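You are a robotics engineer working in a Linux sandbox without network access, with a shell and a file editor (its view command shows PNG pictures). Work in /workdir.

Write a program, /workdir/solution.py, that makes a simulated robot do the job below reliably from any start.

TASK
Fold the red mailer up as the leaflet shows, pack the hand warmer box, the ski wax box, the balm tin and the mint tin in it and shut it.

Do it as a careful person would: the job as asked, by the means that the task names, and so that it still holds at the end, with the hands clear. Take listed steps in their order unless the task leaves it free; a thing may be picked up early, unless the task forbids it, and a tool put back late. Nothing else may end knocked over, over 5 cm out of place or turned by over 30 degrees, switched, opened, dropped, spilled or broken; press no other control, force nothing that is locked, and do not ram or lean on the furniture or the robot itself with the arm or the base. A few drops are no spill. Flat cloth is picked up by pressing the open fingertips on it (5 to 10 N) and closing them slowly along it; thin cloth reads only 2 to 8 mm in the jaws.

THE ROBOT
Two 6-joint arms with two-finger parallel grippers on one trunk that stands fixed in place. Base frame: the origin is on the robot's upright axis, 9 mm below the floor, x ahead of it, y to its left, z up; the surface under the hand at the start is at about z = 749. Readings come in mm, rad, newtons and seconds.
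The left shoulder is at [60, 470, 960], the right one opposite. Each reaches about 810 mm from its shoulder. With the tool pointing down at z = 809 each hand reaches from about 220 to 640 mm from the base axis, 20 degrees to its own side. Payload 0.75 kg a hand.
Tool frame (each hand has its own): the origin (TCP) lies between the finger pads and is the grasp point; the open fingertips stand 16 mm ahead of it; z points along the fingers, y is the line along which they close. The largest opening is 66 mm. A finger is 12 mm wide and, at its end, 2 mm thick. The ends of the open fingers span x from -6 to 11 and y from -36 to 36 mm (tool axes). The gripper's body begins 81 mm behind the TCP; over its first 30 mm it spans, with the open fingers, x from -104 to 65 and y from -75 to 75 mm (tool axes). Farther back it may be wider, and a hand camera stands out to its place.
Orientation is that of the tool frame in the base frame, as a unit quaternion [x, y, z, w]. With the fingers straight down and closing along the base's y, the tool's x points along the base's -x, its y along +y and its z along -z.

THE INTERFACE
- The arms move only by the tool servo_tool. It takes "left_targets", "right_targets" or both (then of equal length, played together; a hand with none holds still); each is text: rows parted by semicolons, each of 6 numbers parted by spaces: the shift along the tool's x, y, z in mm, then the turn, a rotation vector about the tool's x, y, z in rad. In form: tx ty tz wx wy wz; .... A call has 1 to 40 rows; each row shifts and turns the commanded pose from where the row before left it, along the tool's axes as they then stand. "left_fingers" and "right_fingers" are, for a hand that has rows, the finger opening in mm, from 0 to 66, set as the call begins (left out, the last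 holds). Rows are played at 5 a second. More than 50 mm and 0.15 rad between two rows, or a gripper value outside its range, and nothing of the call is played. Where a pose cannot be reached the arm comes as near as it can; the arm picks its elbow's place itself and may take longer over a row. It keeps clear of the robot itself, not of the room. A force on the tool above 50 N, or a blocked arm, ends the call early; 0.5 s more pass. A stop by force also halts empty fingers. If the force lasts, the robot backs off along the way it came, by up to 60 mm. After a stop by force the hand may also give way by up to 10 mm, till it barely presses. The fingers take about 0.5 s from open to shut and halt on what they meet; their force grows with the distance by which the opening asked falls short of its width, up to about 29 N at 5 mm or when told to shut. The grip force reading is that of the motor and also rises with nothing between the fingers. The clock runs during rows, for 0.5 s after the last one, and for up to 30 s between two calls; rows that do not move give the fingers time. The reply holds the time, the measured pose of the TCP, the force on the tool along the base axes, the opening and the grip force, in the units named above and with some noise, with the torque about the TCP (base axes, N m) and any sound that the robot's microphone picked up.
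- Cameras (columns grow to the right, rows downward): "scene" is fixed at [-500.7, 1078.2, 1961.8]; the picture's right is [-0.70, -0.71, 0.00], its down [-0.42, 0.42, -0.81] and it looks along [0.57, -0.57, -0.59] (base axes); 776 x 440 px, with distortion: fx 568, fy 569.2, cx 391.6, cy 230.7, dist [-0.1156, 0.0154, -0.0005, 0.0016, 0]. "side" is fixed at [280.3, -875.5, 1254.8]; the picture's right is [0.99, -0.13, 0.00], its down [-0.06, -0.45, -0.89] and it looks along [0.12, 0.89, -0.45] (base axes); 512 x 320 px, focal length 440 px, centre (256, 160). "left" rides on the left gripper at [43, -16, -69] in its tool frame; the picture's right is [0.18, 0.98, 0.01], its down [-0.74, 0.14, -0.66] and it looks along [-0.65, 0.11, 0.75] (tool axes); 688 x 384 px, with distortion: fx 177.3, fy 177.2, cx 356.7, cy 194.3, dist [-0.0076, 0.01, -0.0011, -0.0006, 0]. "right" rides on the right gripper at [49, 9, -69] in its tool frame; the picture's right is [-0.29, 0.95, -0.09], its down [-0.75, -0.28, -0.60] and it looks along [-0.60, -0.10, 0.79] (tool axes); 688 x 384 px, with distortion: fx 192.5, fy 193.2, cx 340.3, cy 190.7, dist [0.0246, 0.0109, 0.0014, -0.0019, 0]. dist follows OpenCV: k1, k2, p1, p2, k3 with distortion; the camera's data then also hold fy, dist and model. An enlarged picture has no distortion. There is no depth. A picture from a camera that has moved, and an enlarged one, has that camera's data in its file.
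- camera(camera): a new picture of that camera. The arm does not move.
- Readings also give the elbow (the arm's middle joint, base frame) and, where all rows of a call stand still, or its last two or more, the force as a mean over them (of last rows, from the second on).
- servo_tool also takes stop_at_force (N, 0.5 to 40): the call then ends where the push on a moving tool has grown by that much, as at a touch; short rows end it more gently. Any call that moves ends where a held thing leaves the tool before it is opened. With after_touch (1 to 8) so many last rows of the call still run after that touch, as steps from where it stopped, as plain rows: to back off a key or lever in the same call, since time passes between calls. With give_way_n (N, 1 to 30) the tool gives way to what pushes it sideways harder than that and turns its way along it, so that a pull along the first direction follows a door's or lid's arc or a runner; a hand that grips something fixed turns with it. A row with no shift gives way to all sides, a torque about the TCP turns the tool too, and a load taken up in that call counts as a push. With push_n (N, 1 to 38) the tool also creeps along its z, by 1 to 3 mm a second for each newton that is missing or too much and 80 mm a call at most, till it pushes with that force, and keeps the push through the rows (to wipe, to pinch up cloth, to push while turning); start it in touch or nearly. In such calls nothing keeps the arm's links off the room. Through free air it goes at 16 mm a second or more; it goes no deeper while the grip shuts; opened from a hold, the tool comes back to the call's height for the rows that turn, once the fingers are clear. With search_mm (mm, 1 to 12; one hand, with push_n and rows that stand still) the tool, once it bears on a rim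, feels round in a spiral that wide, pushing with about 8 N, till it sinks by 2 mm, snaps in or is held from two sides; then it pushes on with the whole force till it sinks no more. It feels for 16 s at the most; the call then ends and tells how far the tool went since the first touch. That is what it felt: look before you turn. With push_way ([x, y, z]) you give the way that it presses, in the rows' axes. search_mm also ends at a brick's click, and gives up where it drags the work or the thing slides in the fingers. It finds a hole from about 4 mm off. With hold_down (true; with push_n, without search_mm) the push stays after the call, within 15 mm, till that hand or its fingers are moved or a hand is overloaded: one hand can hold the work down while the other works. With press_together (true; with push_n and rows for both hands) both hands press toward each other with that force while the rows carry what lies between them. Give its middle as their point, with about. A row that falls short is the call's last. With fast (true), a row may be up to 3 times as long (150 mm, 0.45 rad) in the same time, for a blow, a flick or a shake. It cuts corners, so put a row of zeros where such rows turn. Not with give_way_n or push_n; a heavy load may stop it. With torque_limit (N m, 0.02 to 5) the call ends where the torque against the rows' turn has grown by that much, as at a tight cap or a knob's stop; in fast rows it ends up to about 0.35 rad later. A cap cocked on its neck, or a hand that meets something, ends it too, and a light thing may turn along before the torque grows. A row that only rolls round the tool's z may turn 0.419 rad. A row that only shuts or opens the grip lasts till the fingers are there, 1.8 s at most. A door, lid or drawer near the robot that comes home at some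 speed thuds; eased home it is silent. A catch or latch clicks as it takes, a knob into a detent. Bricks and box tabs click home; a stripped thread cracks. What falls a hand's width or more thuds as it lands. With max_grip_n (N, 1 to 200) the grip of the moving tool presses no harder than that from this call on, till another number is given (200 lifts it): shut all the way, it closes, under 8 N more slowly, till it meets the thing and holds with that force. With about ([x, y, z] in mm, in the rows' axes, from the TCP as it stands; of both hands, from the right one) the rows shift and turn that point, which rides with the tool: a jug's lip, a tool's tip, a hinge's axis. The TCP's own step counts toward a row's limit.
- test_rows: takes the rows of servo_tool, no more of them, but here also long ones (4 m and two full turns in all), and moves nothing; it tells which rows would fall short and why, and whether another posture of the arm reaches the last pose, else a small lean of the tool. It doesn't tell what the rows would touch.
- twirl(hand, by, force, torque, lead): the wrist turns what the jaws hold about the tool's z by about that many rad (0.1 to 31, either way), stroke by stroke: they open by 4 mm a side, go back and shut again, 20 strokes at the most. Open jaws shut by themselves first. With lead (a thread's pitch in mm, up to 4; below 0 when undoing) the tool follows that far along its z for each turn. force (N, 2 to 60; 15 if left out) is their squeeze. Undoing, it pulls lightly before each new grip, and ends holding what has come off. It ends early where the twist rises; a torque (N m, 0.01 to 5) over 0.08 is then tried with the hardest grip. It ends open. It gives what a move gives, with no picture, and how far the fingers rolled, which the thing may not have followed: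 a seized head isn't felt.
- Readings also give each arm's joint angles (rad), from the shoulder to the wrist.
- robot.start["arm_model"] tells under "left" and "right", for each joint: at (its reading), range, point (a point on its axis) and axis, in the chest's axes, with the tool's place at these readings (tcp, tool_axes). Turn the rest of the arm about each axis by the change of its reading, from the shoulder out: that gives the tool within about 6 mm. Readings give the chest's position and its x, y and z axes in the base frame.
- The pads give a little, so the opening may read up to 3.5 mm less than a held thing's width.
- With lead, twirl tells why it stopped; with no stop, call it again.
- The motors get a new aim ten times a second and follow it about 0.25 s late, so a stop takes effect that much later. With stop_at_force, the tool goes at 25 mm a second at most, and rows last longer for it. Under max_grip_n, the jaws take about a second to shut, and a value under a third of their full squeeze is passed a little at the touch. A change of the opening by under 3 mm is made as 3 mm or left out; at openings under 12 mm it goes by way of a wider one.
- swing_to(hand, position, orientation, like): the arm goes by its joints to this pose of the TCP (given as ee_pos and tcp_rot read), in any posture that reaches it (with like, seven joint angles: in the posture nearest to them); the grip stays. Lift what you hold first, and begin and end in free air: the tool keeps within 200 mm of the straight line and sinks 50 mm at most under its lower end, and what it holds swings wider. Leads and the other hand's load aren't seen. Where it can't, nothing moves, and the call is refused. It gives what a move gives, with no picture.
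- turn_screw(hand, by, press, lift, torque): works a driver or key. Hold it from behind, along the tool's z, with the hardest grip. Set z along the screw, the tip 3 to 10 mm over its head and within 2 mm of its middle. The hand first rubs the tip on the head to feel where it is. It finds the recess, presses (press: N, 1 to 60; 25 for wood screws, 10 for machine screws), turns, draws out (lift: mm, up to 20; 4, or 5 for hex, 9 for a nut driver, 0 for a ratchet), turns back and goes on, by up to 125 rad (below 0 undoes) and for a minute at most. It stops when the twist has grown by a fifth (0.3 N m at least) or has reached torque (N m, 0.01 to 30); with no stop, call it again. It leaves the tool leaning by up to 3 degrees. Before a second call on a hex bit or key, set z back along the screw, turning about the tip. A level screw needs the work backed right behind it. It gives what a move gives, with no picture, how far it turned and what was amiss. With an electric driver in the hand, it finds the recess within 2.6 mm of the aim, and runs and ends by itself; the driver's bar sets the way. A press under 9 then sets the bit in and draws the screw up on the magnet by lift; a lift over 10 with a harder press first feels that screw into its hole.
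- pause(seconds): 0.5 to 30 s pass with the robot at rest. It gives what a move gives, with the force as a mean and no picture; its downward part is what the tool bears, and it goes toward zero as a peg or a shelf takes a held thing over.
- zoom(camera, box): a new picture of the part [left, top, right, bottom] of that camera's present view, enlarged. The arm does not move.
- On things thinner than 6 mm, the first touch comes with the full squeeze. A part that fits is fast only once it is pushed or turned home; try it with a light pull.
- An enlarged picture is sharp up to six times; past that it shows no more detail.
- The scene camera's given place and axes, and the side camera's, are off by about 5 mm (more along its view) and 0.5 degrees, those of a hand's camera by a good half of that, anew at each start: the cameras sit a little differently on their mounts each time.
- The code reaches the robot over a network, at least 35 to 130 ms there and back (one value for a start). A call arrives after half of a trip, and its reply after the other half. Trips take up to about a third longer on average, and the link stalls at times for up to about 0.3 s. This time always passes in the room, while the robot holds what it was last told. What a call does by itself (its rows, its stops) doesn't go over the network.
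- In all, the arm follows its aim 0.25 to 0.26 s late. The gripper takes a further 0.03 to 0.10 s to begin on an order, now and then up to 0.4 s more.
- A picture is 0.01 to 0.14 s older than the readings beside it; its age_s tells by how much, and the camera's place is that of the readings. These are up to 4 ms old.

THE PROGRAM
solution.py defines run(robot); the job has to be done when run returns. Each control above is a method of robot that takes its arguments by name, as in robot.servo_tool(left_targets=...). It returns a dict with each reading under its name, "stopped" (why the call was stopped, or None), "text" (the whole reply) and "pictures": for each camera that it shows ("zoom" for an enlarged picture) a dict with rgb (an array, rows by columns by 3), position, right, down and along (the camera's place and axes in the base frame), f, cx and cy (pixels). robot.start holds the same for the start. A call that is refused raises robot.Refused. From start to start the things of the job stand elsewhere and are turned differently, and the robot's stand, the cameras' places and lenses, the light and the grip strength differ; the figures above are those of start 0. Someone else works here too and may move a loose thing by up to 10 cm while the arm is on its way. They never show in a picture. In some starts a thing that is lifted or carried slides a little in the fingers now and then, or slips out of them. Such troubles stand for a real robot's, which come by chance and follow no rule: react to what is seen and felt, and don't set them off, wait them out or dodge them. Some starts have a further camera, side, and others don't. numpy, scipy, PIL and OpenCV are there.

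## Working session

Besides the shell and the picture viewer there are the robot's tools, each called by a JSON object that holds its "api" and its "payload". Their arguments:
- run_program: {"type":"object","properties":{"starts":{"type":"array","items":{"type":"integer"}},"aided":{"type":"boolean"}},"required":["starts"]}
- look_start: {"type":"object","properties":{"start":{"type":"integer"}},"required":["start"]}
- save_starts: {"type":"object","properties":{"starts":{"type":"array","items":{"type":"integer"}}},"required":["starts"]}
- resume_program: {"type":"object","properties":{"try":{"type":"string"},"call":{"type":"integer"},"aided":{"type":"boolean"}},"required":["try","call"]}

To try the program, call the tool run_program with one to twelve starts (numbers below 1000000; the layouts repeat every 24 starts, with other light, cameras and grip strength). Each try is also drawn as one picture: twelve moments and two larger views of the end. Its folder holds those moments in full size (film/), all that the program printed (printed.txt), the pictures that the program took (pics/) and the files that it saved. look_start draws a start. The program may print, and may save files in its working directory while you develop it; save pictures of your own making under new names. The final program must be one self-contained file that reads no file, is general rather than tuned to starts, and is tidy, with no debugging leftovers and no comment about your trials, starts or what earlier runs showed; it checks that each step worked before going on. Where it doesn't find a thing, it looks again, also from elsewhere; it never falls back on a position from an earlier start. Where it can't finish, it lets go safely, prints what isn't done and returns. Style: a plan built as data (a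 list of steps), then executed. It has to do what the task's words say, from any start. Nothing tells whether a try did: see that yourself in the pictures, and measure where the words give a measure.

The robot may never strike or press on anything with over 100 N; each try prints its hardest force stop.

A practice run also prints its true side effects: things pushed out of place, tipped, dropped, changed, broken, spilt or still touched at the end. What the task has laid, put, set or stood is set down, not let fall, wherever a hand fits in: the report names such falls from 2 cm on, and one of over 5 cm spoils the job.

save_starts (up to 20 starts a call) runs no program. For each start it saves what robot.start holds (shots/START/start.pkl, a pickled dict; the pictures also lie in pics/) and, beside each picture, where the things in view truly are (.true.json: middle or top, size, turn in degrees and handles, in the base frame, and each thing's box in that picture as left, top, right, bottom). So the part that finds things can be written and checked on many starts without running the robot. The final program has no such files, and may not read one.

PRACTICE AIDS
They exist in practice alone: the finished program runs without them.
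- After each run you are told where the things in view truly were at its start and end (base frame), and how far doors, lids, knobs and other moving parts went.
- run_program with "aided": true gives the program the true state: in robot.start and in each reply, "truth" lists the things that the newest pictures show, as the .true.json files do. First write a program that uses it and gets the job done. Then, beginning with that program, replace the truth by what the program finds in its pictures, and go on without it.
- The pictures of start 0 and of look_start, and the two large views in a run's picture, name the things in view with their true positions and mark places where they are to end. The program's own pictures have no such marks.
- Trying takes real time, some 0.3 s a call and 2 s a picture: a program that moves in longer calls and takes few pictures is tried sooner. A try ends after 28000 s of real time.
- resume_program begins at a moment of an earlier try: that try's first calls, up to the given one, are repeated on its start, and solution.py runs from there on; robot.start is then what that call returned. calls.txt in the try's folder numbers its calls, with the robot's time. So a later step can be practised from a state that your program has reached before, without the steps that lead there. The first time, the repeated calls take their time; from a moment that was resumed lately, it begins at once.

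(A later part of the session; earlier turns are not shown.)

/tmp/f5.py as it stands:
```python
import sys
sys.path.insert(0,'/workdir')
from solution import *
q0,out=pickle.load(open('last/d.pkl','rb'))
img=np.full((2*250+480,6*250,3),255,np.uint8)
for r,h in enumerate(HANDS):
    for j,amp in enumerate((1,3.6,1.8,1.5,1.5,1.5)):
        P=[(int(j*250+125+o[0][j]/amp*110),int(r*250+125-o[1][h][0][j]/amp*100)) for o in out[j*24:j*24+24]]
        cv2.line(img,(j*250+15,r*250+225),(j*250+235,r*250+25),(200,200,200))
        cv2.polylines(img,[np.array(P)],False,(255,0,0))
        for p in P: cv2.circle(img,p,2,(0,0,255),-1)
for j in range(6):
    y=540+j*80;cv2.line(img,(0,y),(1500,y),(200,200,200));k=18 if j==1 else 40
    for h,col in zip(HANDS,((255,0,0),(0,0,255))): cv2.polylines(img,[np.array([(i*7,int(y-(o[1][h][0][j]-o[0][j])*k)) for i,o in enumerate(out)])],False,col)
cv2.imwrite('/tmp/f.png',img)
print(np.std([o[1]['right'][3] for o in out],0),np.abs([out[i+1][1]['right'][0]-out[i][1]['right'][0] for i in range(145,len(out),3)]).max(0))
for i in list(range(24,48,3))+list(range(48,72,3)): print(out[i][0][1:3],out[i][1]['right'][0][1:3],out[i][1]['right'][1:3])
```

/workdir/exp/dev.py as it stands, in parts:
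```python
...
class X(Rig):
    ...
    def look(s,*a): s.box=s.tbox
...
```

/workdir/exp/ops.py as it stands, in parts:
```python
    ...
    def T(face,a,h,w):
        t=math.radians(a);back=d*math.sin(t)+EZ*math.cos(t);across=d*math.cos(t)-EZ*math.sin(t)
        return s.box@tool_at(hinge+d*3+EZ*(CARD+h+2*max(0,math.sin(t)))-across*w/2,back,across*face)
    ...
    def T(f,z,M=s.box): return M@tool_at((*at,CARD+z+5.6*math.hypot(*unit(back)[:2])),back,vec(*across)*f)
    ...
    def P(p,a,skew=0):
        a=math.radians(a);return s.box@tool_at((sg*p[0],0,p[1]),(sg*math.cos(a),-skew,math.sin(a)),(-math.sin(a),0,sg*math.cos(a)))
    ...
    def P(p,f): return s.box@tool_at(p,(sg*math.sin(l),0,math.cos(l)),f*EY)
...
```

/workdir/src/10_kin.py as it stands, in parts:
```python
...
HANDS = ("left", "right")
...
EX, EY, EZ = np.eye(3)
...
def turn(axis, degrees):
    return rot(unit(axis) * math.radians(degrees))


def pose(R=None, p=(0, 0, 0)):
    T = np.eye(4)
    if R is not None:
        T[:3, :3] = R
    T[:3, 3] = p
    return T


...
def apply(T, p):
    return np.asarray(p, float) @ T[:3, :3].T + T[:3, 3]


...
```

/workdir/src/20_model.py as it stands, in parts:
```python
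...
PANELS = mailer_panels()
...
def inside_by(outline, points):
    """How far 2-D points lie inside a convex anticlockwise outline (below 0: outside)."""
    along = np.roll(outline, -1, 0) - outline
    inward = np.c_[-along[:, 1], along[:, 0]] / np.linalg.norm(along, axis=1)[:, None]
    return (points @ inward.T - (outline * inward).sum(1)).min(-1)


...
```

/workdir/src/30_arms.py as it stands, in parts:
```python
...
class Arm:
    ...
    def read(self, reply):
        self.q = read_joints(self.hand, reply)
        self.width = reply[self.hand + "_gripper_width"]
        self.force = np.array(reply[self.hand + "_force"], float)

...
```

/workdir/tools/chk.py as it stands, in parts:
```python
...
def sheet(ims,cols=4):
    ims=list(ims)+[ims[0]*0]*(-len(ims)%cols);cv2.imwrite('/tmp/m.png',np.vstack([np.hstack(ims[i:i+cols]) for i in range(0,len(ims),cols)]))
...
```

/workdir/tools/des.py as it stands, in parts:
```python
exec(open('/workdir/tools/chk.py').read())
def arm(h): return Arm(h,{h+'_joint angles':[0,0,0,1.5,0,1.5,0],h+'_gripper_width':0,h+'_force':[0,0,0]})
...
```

View /tmp/m.png

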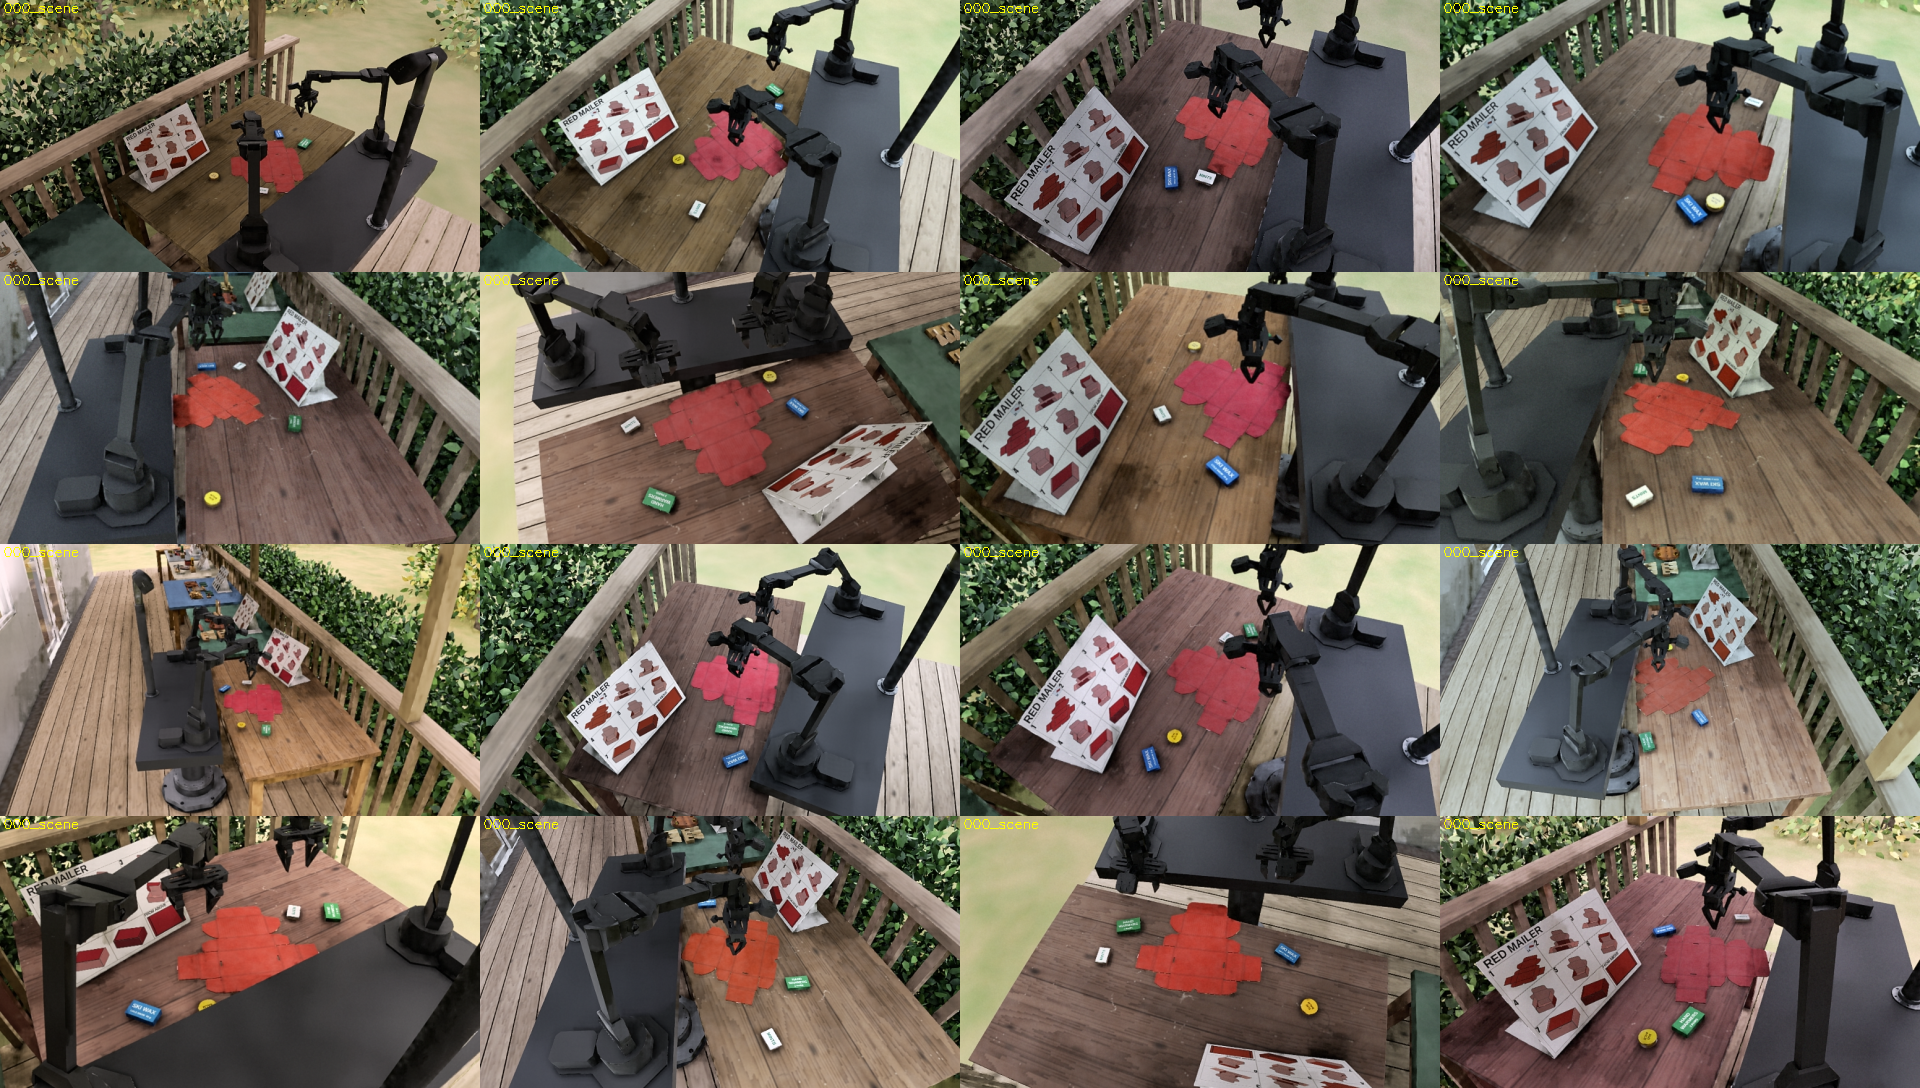

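```bash
cd /workdir && cat > /tmp/a.py <<'EOF'
import pickle,json,cv2,numpy as np
ims=[]
for n in range(24):
    st=pickle.load(open(f'shots/{n}/start.pkl','rb'));c=st['pictures']['scene']
    X,Y=np.mgrid[1000:100:-5,800:-800:-5];P=np.dstack([X,Y,X*0+741]).astype(float)-c['position']
    z=P@c['along'];x=P@c['right']/z;y=P@c['down']/z;k=c.get('dist',[0]*5);r=x*x+y*y;g=1+k[0]*r+k[1]*r*r
    im=cv2.remap(c['rgb'],(x*g*c['f']+c['cx']).astype('f4'),(y*g*c.get('fy',c['f'])+c['cy']).astype('f4'),1)[...,::-1].copy()
    for yy in (-400,400): im[:,(800-yy)//5]=(255,255,0)
    for xx in (200,600): im[(1000-xx)//5]=(255,255,0)
    cv2.putText(im,str(n),(2,14),0,.5,(0,255,255),1);ims.append(im)
cv2.imwrite('/tmp/m.png',np.vstack([np.hstack(ims[i:i+4]) for i in range(0,24,4)]))
EOF
python3 /tmp/a.py
```

```text
(no output)
```

View /tmp/m.png

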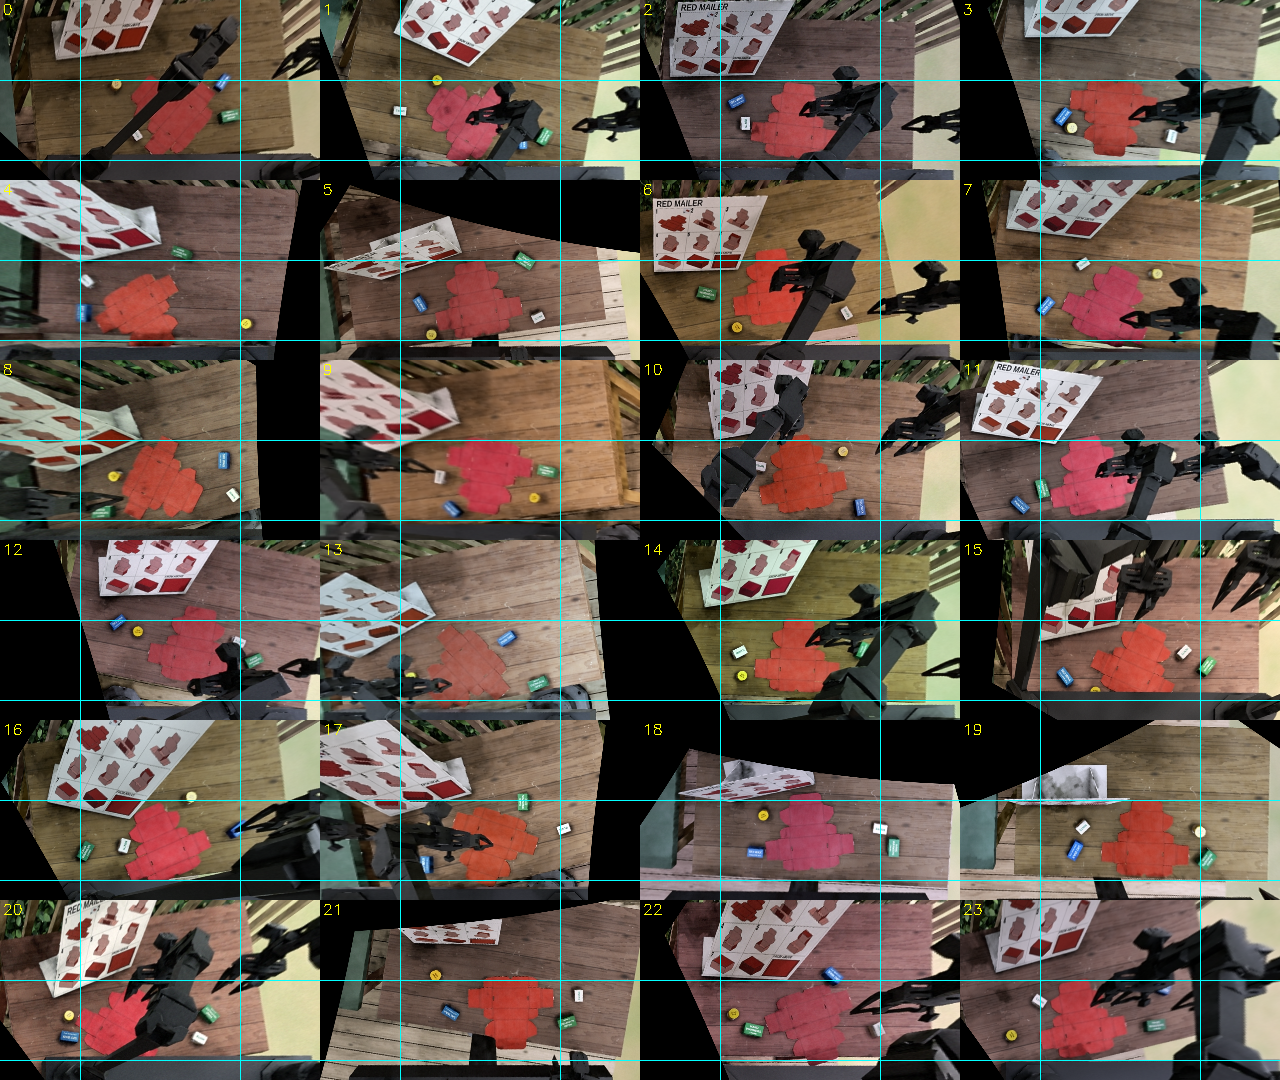

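```bash
cd /workdir
cat exp/e7.py exp/f2.py exp/f5.py | cut -c1-220; sed -n 1,30p exp/e2.py | cut -c1-200
```

```text
def run(robot):
    s=X(robot);s.M0=s.M.copy();L,R=HANDS
    s.sync(L);s.sync(R)
    s.go(L,s.tool(L,(-260,0,160),(.4,0,-1),x=(-1,0,0)),w=66)
    d=vec(0,1,0);hinge=vec(45,-51.5,1.4);x=np.cross(EZ,d)*-1
    def P(b,r,t=None,dy=0):
        t=math.radians(b-90 if t is None else t);b=math.radians(b)
        return s.tool(R,hinge-d*r*math.cos(b)+EZ*r*math.sin(b)+EY*dy,-d*math.sin(t)-EZ*math.cos(t),x)
    for a,n in ((135,1),(135,2),(135,6),(148,1)):
        s.M0=s.M.copy();b=s.f['front'];t=max(b-90,-40);r=40 if b<35 else 25
        A=P(b,r,t)
        s.go(R,[pose(p=(0,0,70))@A@pose(p=(0,0,r-62)),A@pose(p=(0,0,r-62)),A],w=30,step=12,tag='at')
        b=max(b,50)
        s.go(R,[P(b,r)]*3,w=0,max_grip_n=200,tag='shut')
        dy=325-s.M[0,3]
        s.go(R,[P(c,r,dy=dy*u) for c,u in zip(np.linspace(b,a,8),np.linspace(0,1,8))],tag='fold%d'%a)
        for k in range(n): s.truth(robot.pause(seconds=30))
        s.show(R,'held')
        s.go(R,[P(c,r,dy=dy) for c in np.linspace(a,max(50,a-45),4)],tag='back')
        A=P(max(50,a-45),r,dy=dy)
        s.go(R,[A]*2,w=40)
        s.go(R,[A@pose(p=(0,0,r-62)),pose(p=(0,0,20))@A@pose(p=(0,0,r-62))],tag='rel')
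        s.sync(R)
def run(robot):
    s=X(robot);L,R=HANDS;s.sync()
    E='back ear+'
    pinch(s,[R],E,(117,87),45,[{E:10,'back':58},{E:0,'back':80},{'back':140}],{'back':80},low=(117,87),to=place(355,-10,-90))
    crank(s,[L],(-158.1,25),(1,0),55.1)
    hold(s,L,(-135,0),(-.5,0,1),(0,1,0))
    pinch(s,[R],E,(117,87),45,[{E:5},{E:30,'back':85},{E:130}],{E:85,'back':80})
    E='front ear+'
    pinch(s,[R],E,(120,-85),-70,[{E:5},{E:30,'front':85},{E:135}],{E:85,'front':80})
    lift(s,L);s.snap()
def flatten(s,h,wall,x,r=46,Fs=(0,4,8,14,20)):
    sy=1 if wall=='back' else -1;s.look();b0=s.folds[wall]
    def P(b,face,r=r):
        lean=math.radians(np.interp(b,(40,100),(50,15)))
        return s.box@tool_at(outside_point({wall:b},wall,(x,sy*(51.5+r)))+panel_poses({wall:b})[wall][:3,2]*-5.6*abs(math.sin(math.radians(b)+lean)),(0,sy*math.sin(lean),math.cos(lean)),face*EX)
    def way(f):
        A=P(b0,f,57);return [pose(p=s.box[:3,:3]@vec(0,sy*35,0))@A,A]+[P(b,f,np.interp(b,(b0,105),(57,r))) for b in np.arange(b0+8,136,8)]
    (_,W,f),q=s.choose([(h,way(f),f) for f in (-sy,)]);s.say(W[0][:3,0],np.degrees(q))
    s.travel(h,q,30);s.move({h:W[1:]},step=8);s.show('on',h)
    for b,F in [(143,0)]+[(151,F) for F in Fs]+[(160,20)]:
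        s.move({h:[P(b,f)]},step=3,push=(0,0,-F));s.show('p%d %d'%(b,F),h)
    s.snap(cams=('side',))
    s.move({h:[P(b,f) for b in (140,130,120,110,100,90)]},step=8);s.show('up',h)
    s.move({h:[pose(p=s.box[:3,:3]@vec(0,sy*45,15))@P(90,f)]},step=5);s.show('off',h)
def main(s):
    L,R=HANDS;s.sync();s.folds.update({'front':78,'back':42})
    s.home(R)
    hold(s,R,(180,0),(.4,0,1),(0,1,0),w=60)
    flatten(s,L,'front',0)
    s.home(L);lift(s,R);s.show('end')
import pickle
def rd(r,h): return pose(Rotation.from_quat(r[h+'_tcp_rot']).as_matrix(), r[h+'_ee_pos'])
def run(robot):
    rng=np.random.default_rng(1)
    cmd={h:rd(robot.start,h) for h in HANDS}
    data=[];pics=[]
    def go(h,T,step=30,**kw):
        D=inv(cmd[h])@T
        qa,qb=joints_for(h,cmd[h])[0],joints_for(h,T)[0]
        n=max(1,int(np.ceil(max(np.linalg.norm(D[:3,3])/step,np.abs(qb-qa)[3:].sum()/0.12+np.abs(qb-qa)[:3].sum()/0.2))))
        rows=[];P=cmd[h];qs=[]
        for i in range(n):
            s=(i+1)/n
            Q=forward(h,qa+(qb-qa)*s);Q[:3,3]=cmd[h][:3,3]*(1-s)+T[:3,3]*s
            Q=forward(h,joints_for(h,Q)[0])
            D=inv(P)@Q;P=Q;qs.append(joints_for(h,Q)[0])
            rows.append(' '.join('%.5f'%x for x in [*D[:3,3],*rotvec(D[:3,:3])]))
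        for i in range(0,n,40):
            r=robot.servo_tool(**{h+'_targets':';'.join(rows[i:i+40])},**kw)
        cmd[h]=P
        data.append((h,qs,{k:v for k,v in r.items() if k not in('truth','pictures')}))
        return r
    m=[t for t in robot.start['truth'] if t['name']=='red mailer'][0]
    down=np.diag([-1.,1,-1])
    for h in HANDS:
        go(OTHER[h],pose(down,(330,-420*SIDE[h],1050)))
        k=0
        while k<30:
            a=rng.uniform(0,2*np.pi);tilt=rng.uniform(0,45)
            R=turn((np.cos(a),np.sin(a),0),tilt)@turn(EZ,rng.uniform(-180,180))@down
```

```bash
cd /workdir && cat > /tmp/a.py <<'EOF'
import pickle,json,cv2,numpy as np,glob,os
np.set_printoptions(precision=2,suppress=True,linewidth=200)
D=[];ims=[]
ns=sorted(int(x) for x in os.listdir('shots'));print(ns)
for n in ns:
    st=pickle.load(open(f'shots/{n}/start.pkl','rb'))
    for h in ('left','right'):
        c=st['pictures'][h];D.append((c.get('model'),c['rgb'].shape,c['f'],*c.get('dist',[0]*5)[:2]))
    if n in (0,4,7,12,13,15,20,21,22): ims.append(cv2.resize(st['pictures']['left']['rgb'][...,::-1],(516,288),interpolation=3))
print(set(d[:2] for d in D));A=np.array([d[2:] for d in D]);print(A.min(0),A.max(0))
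cv2.imwrite('/tmp/m.png',np.vstack([np.hstack(ims[i:i+3]) for i in range(0,9,3)]))
EOF
python3 /tmp/a.py
```

```text
[0, 1, 2, 3, 4, 5, 6, 7, 8, 9, 10, 11, 12, 13, 14, 15, 16, 17, 18, 19, 20, 21, 22, 23]
{('radial', (384, 688, 3))}
[151.1   -0.02  -0.03] [283.7    0.05   0.02]
```

View /tmp/m.png

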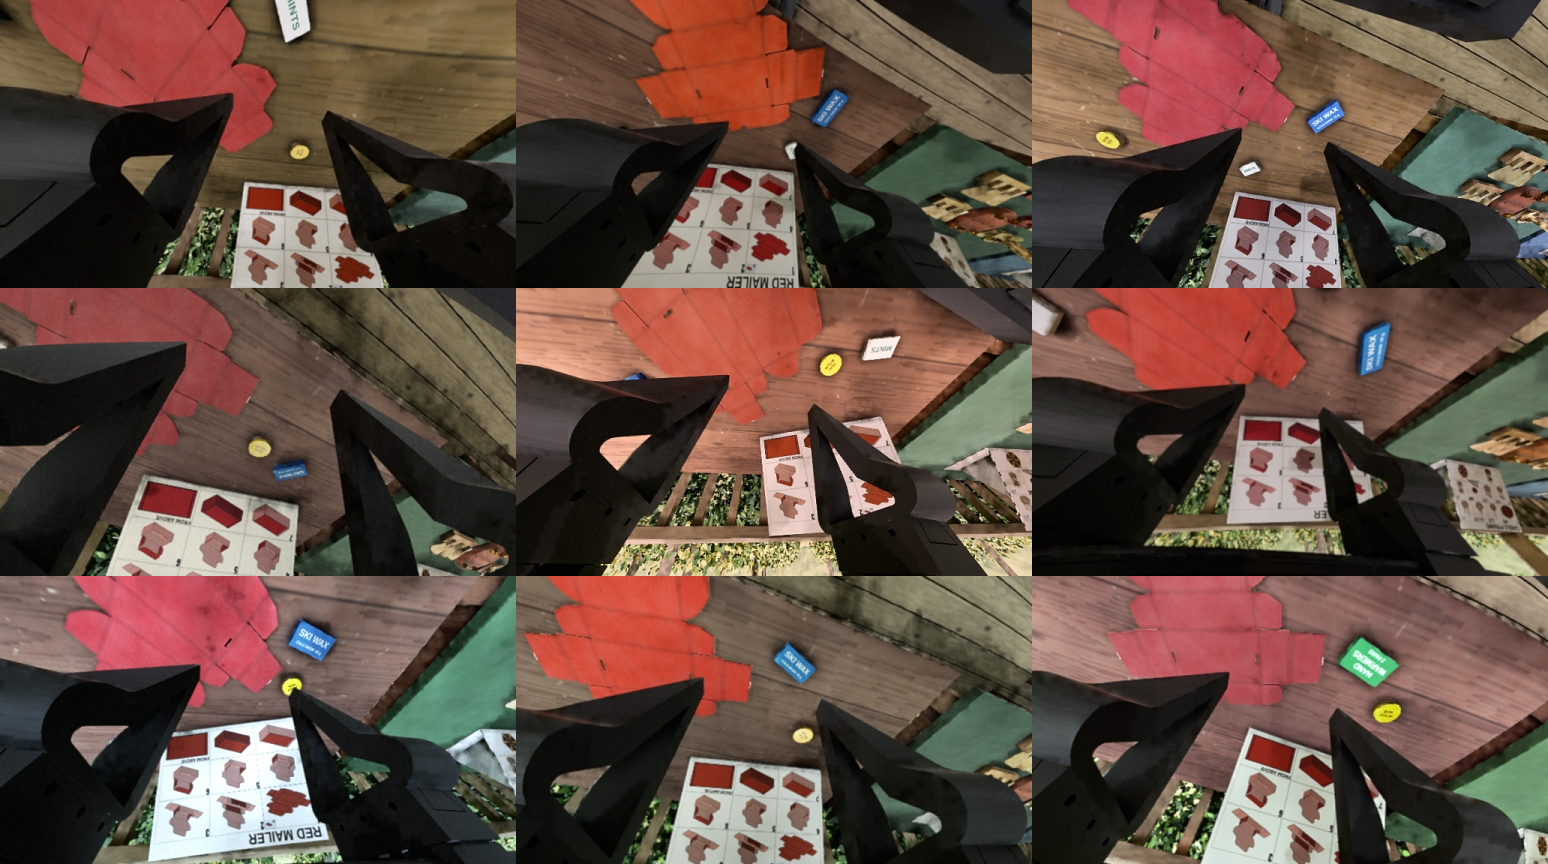

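```bash
cd /workdir && cat > /tmp/a.py <<'EOF'
exec(open('/workdir/tools/chk.py').read())
import pickle,json
def flat_depth(P): return np.max([inside_by(p[3],P) for p in PANELS.values()],0)
G=np.mgrid[-340:340:2,-220:380:2].reshape(2,-1).T.astype(float)
m=(flat_depth(G)>-2).reshape(340,300).astype('u1');dist=cv2.distanceTransform(m,2,3)*2-cv2.distanceTransform(1-m,2,3)*2;dist=dist.ravel()
ims=[];S={}
for n in range(24):
    st=pickle.load(open(f'shots/{n}/start.pkl','rb'));t=[t for t in json.load(open(f'shots/{n}/pics/000_scene.true.json'))['things'] if t['name']=='red mailer'][0]
    P=apply(pose(turn(EZ,t['yaw']),t['centre']),np.c_[G,G[:,0]*0])
    for h in HANDS:
        c=st['pictures'][h];Q=P-c['position'];z=Q@c['along'];u=(Q@c['right']/z*c['f']+c['cx']).astype(int);v=(Q@c['down']/z*c['f']+c['cy']).astype(int);ok=(z>10)&(u>=0)&(u<688)&(v>=0)&(v<384)
        a,b=[c['rgb'][v[k],u[k]] for k in (ok&(dist>30),ok&(dist<-40)&(P[:,0]>260))];S[n,h]=a,b
        if h=='left':
            im=np.full((256,200,3),255,'u1')
            im[255-b[:,0],np.minimum(b[:,1],199)]=(200,100,0);im[255-a[:,0],np.minimum(a[:,1],199)]=(0,0,255)
            R,Gc=np.mgrid[255:-1:-1,:200];f=lambda v:np.log((v+15)/(330-v));d=(f(R)-f(Gc))*2
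            im[np.abs(d-d.round())<.015]=0
            cv2.putText(im,str(n),(160,240),0,.6,(0,0,0),1);ims.append(im)
sheet(ims,8)
EOF
python3 /tmp/a.py
```

```text
(no output)
```

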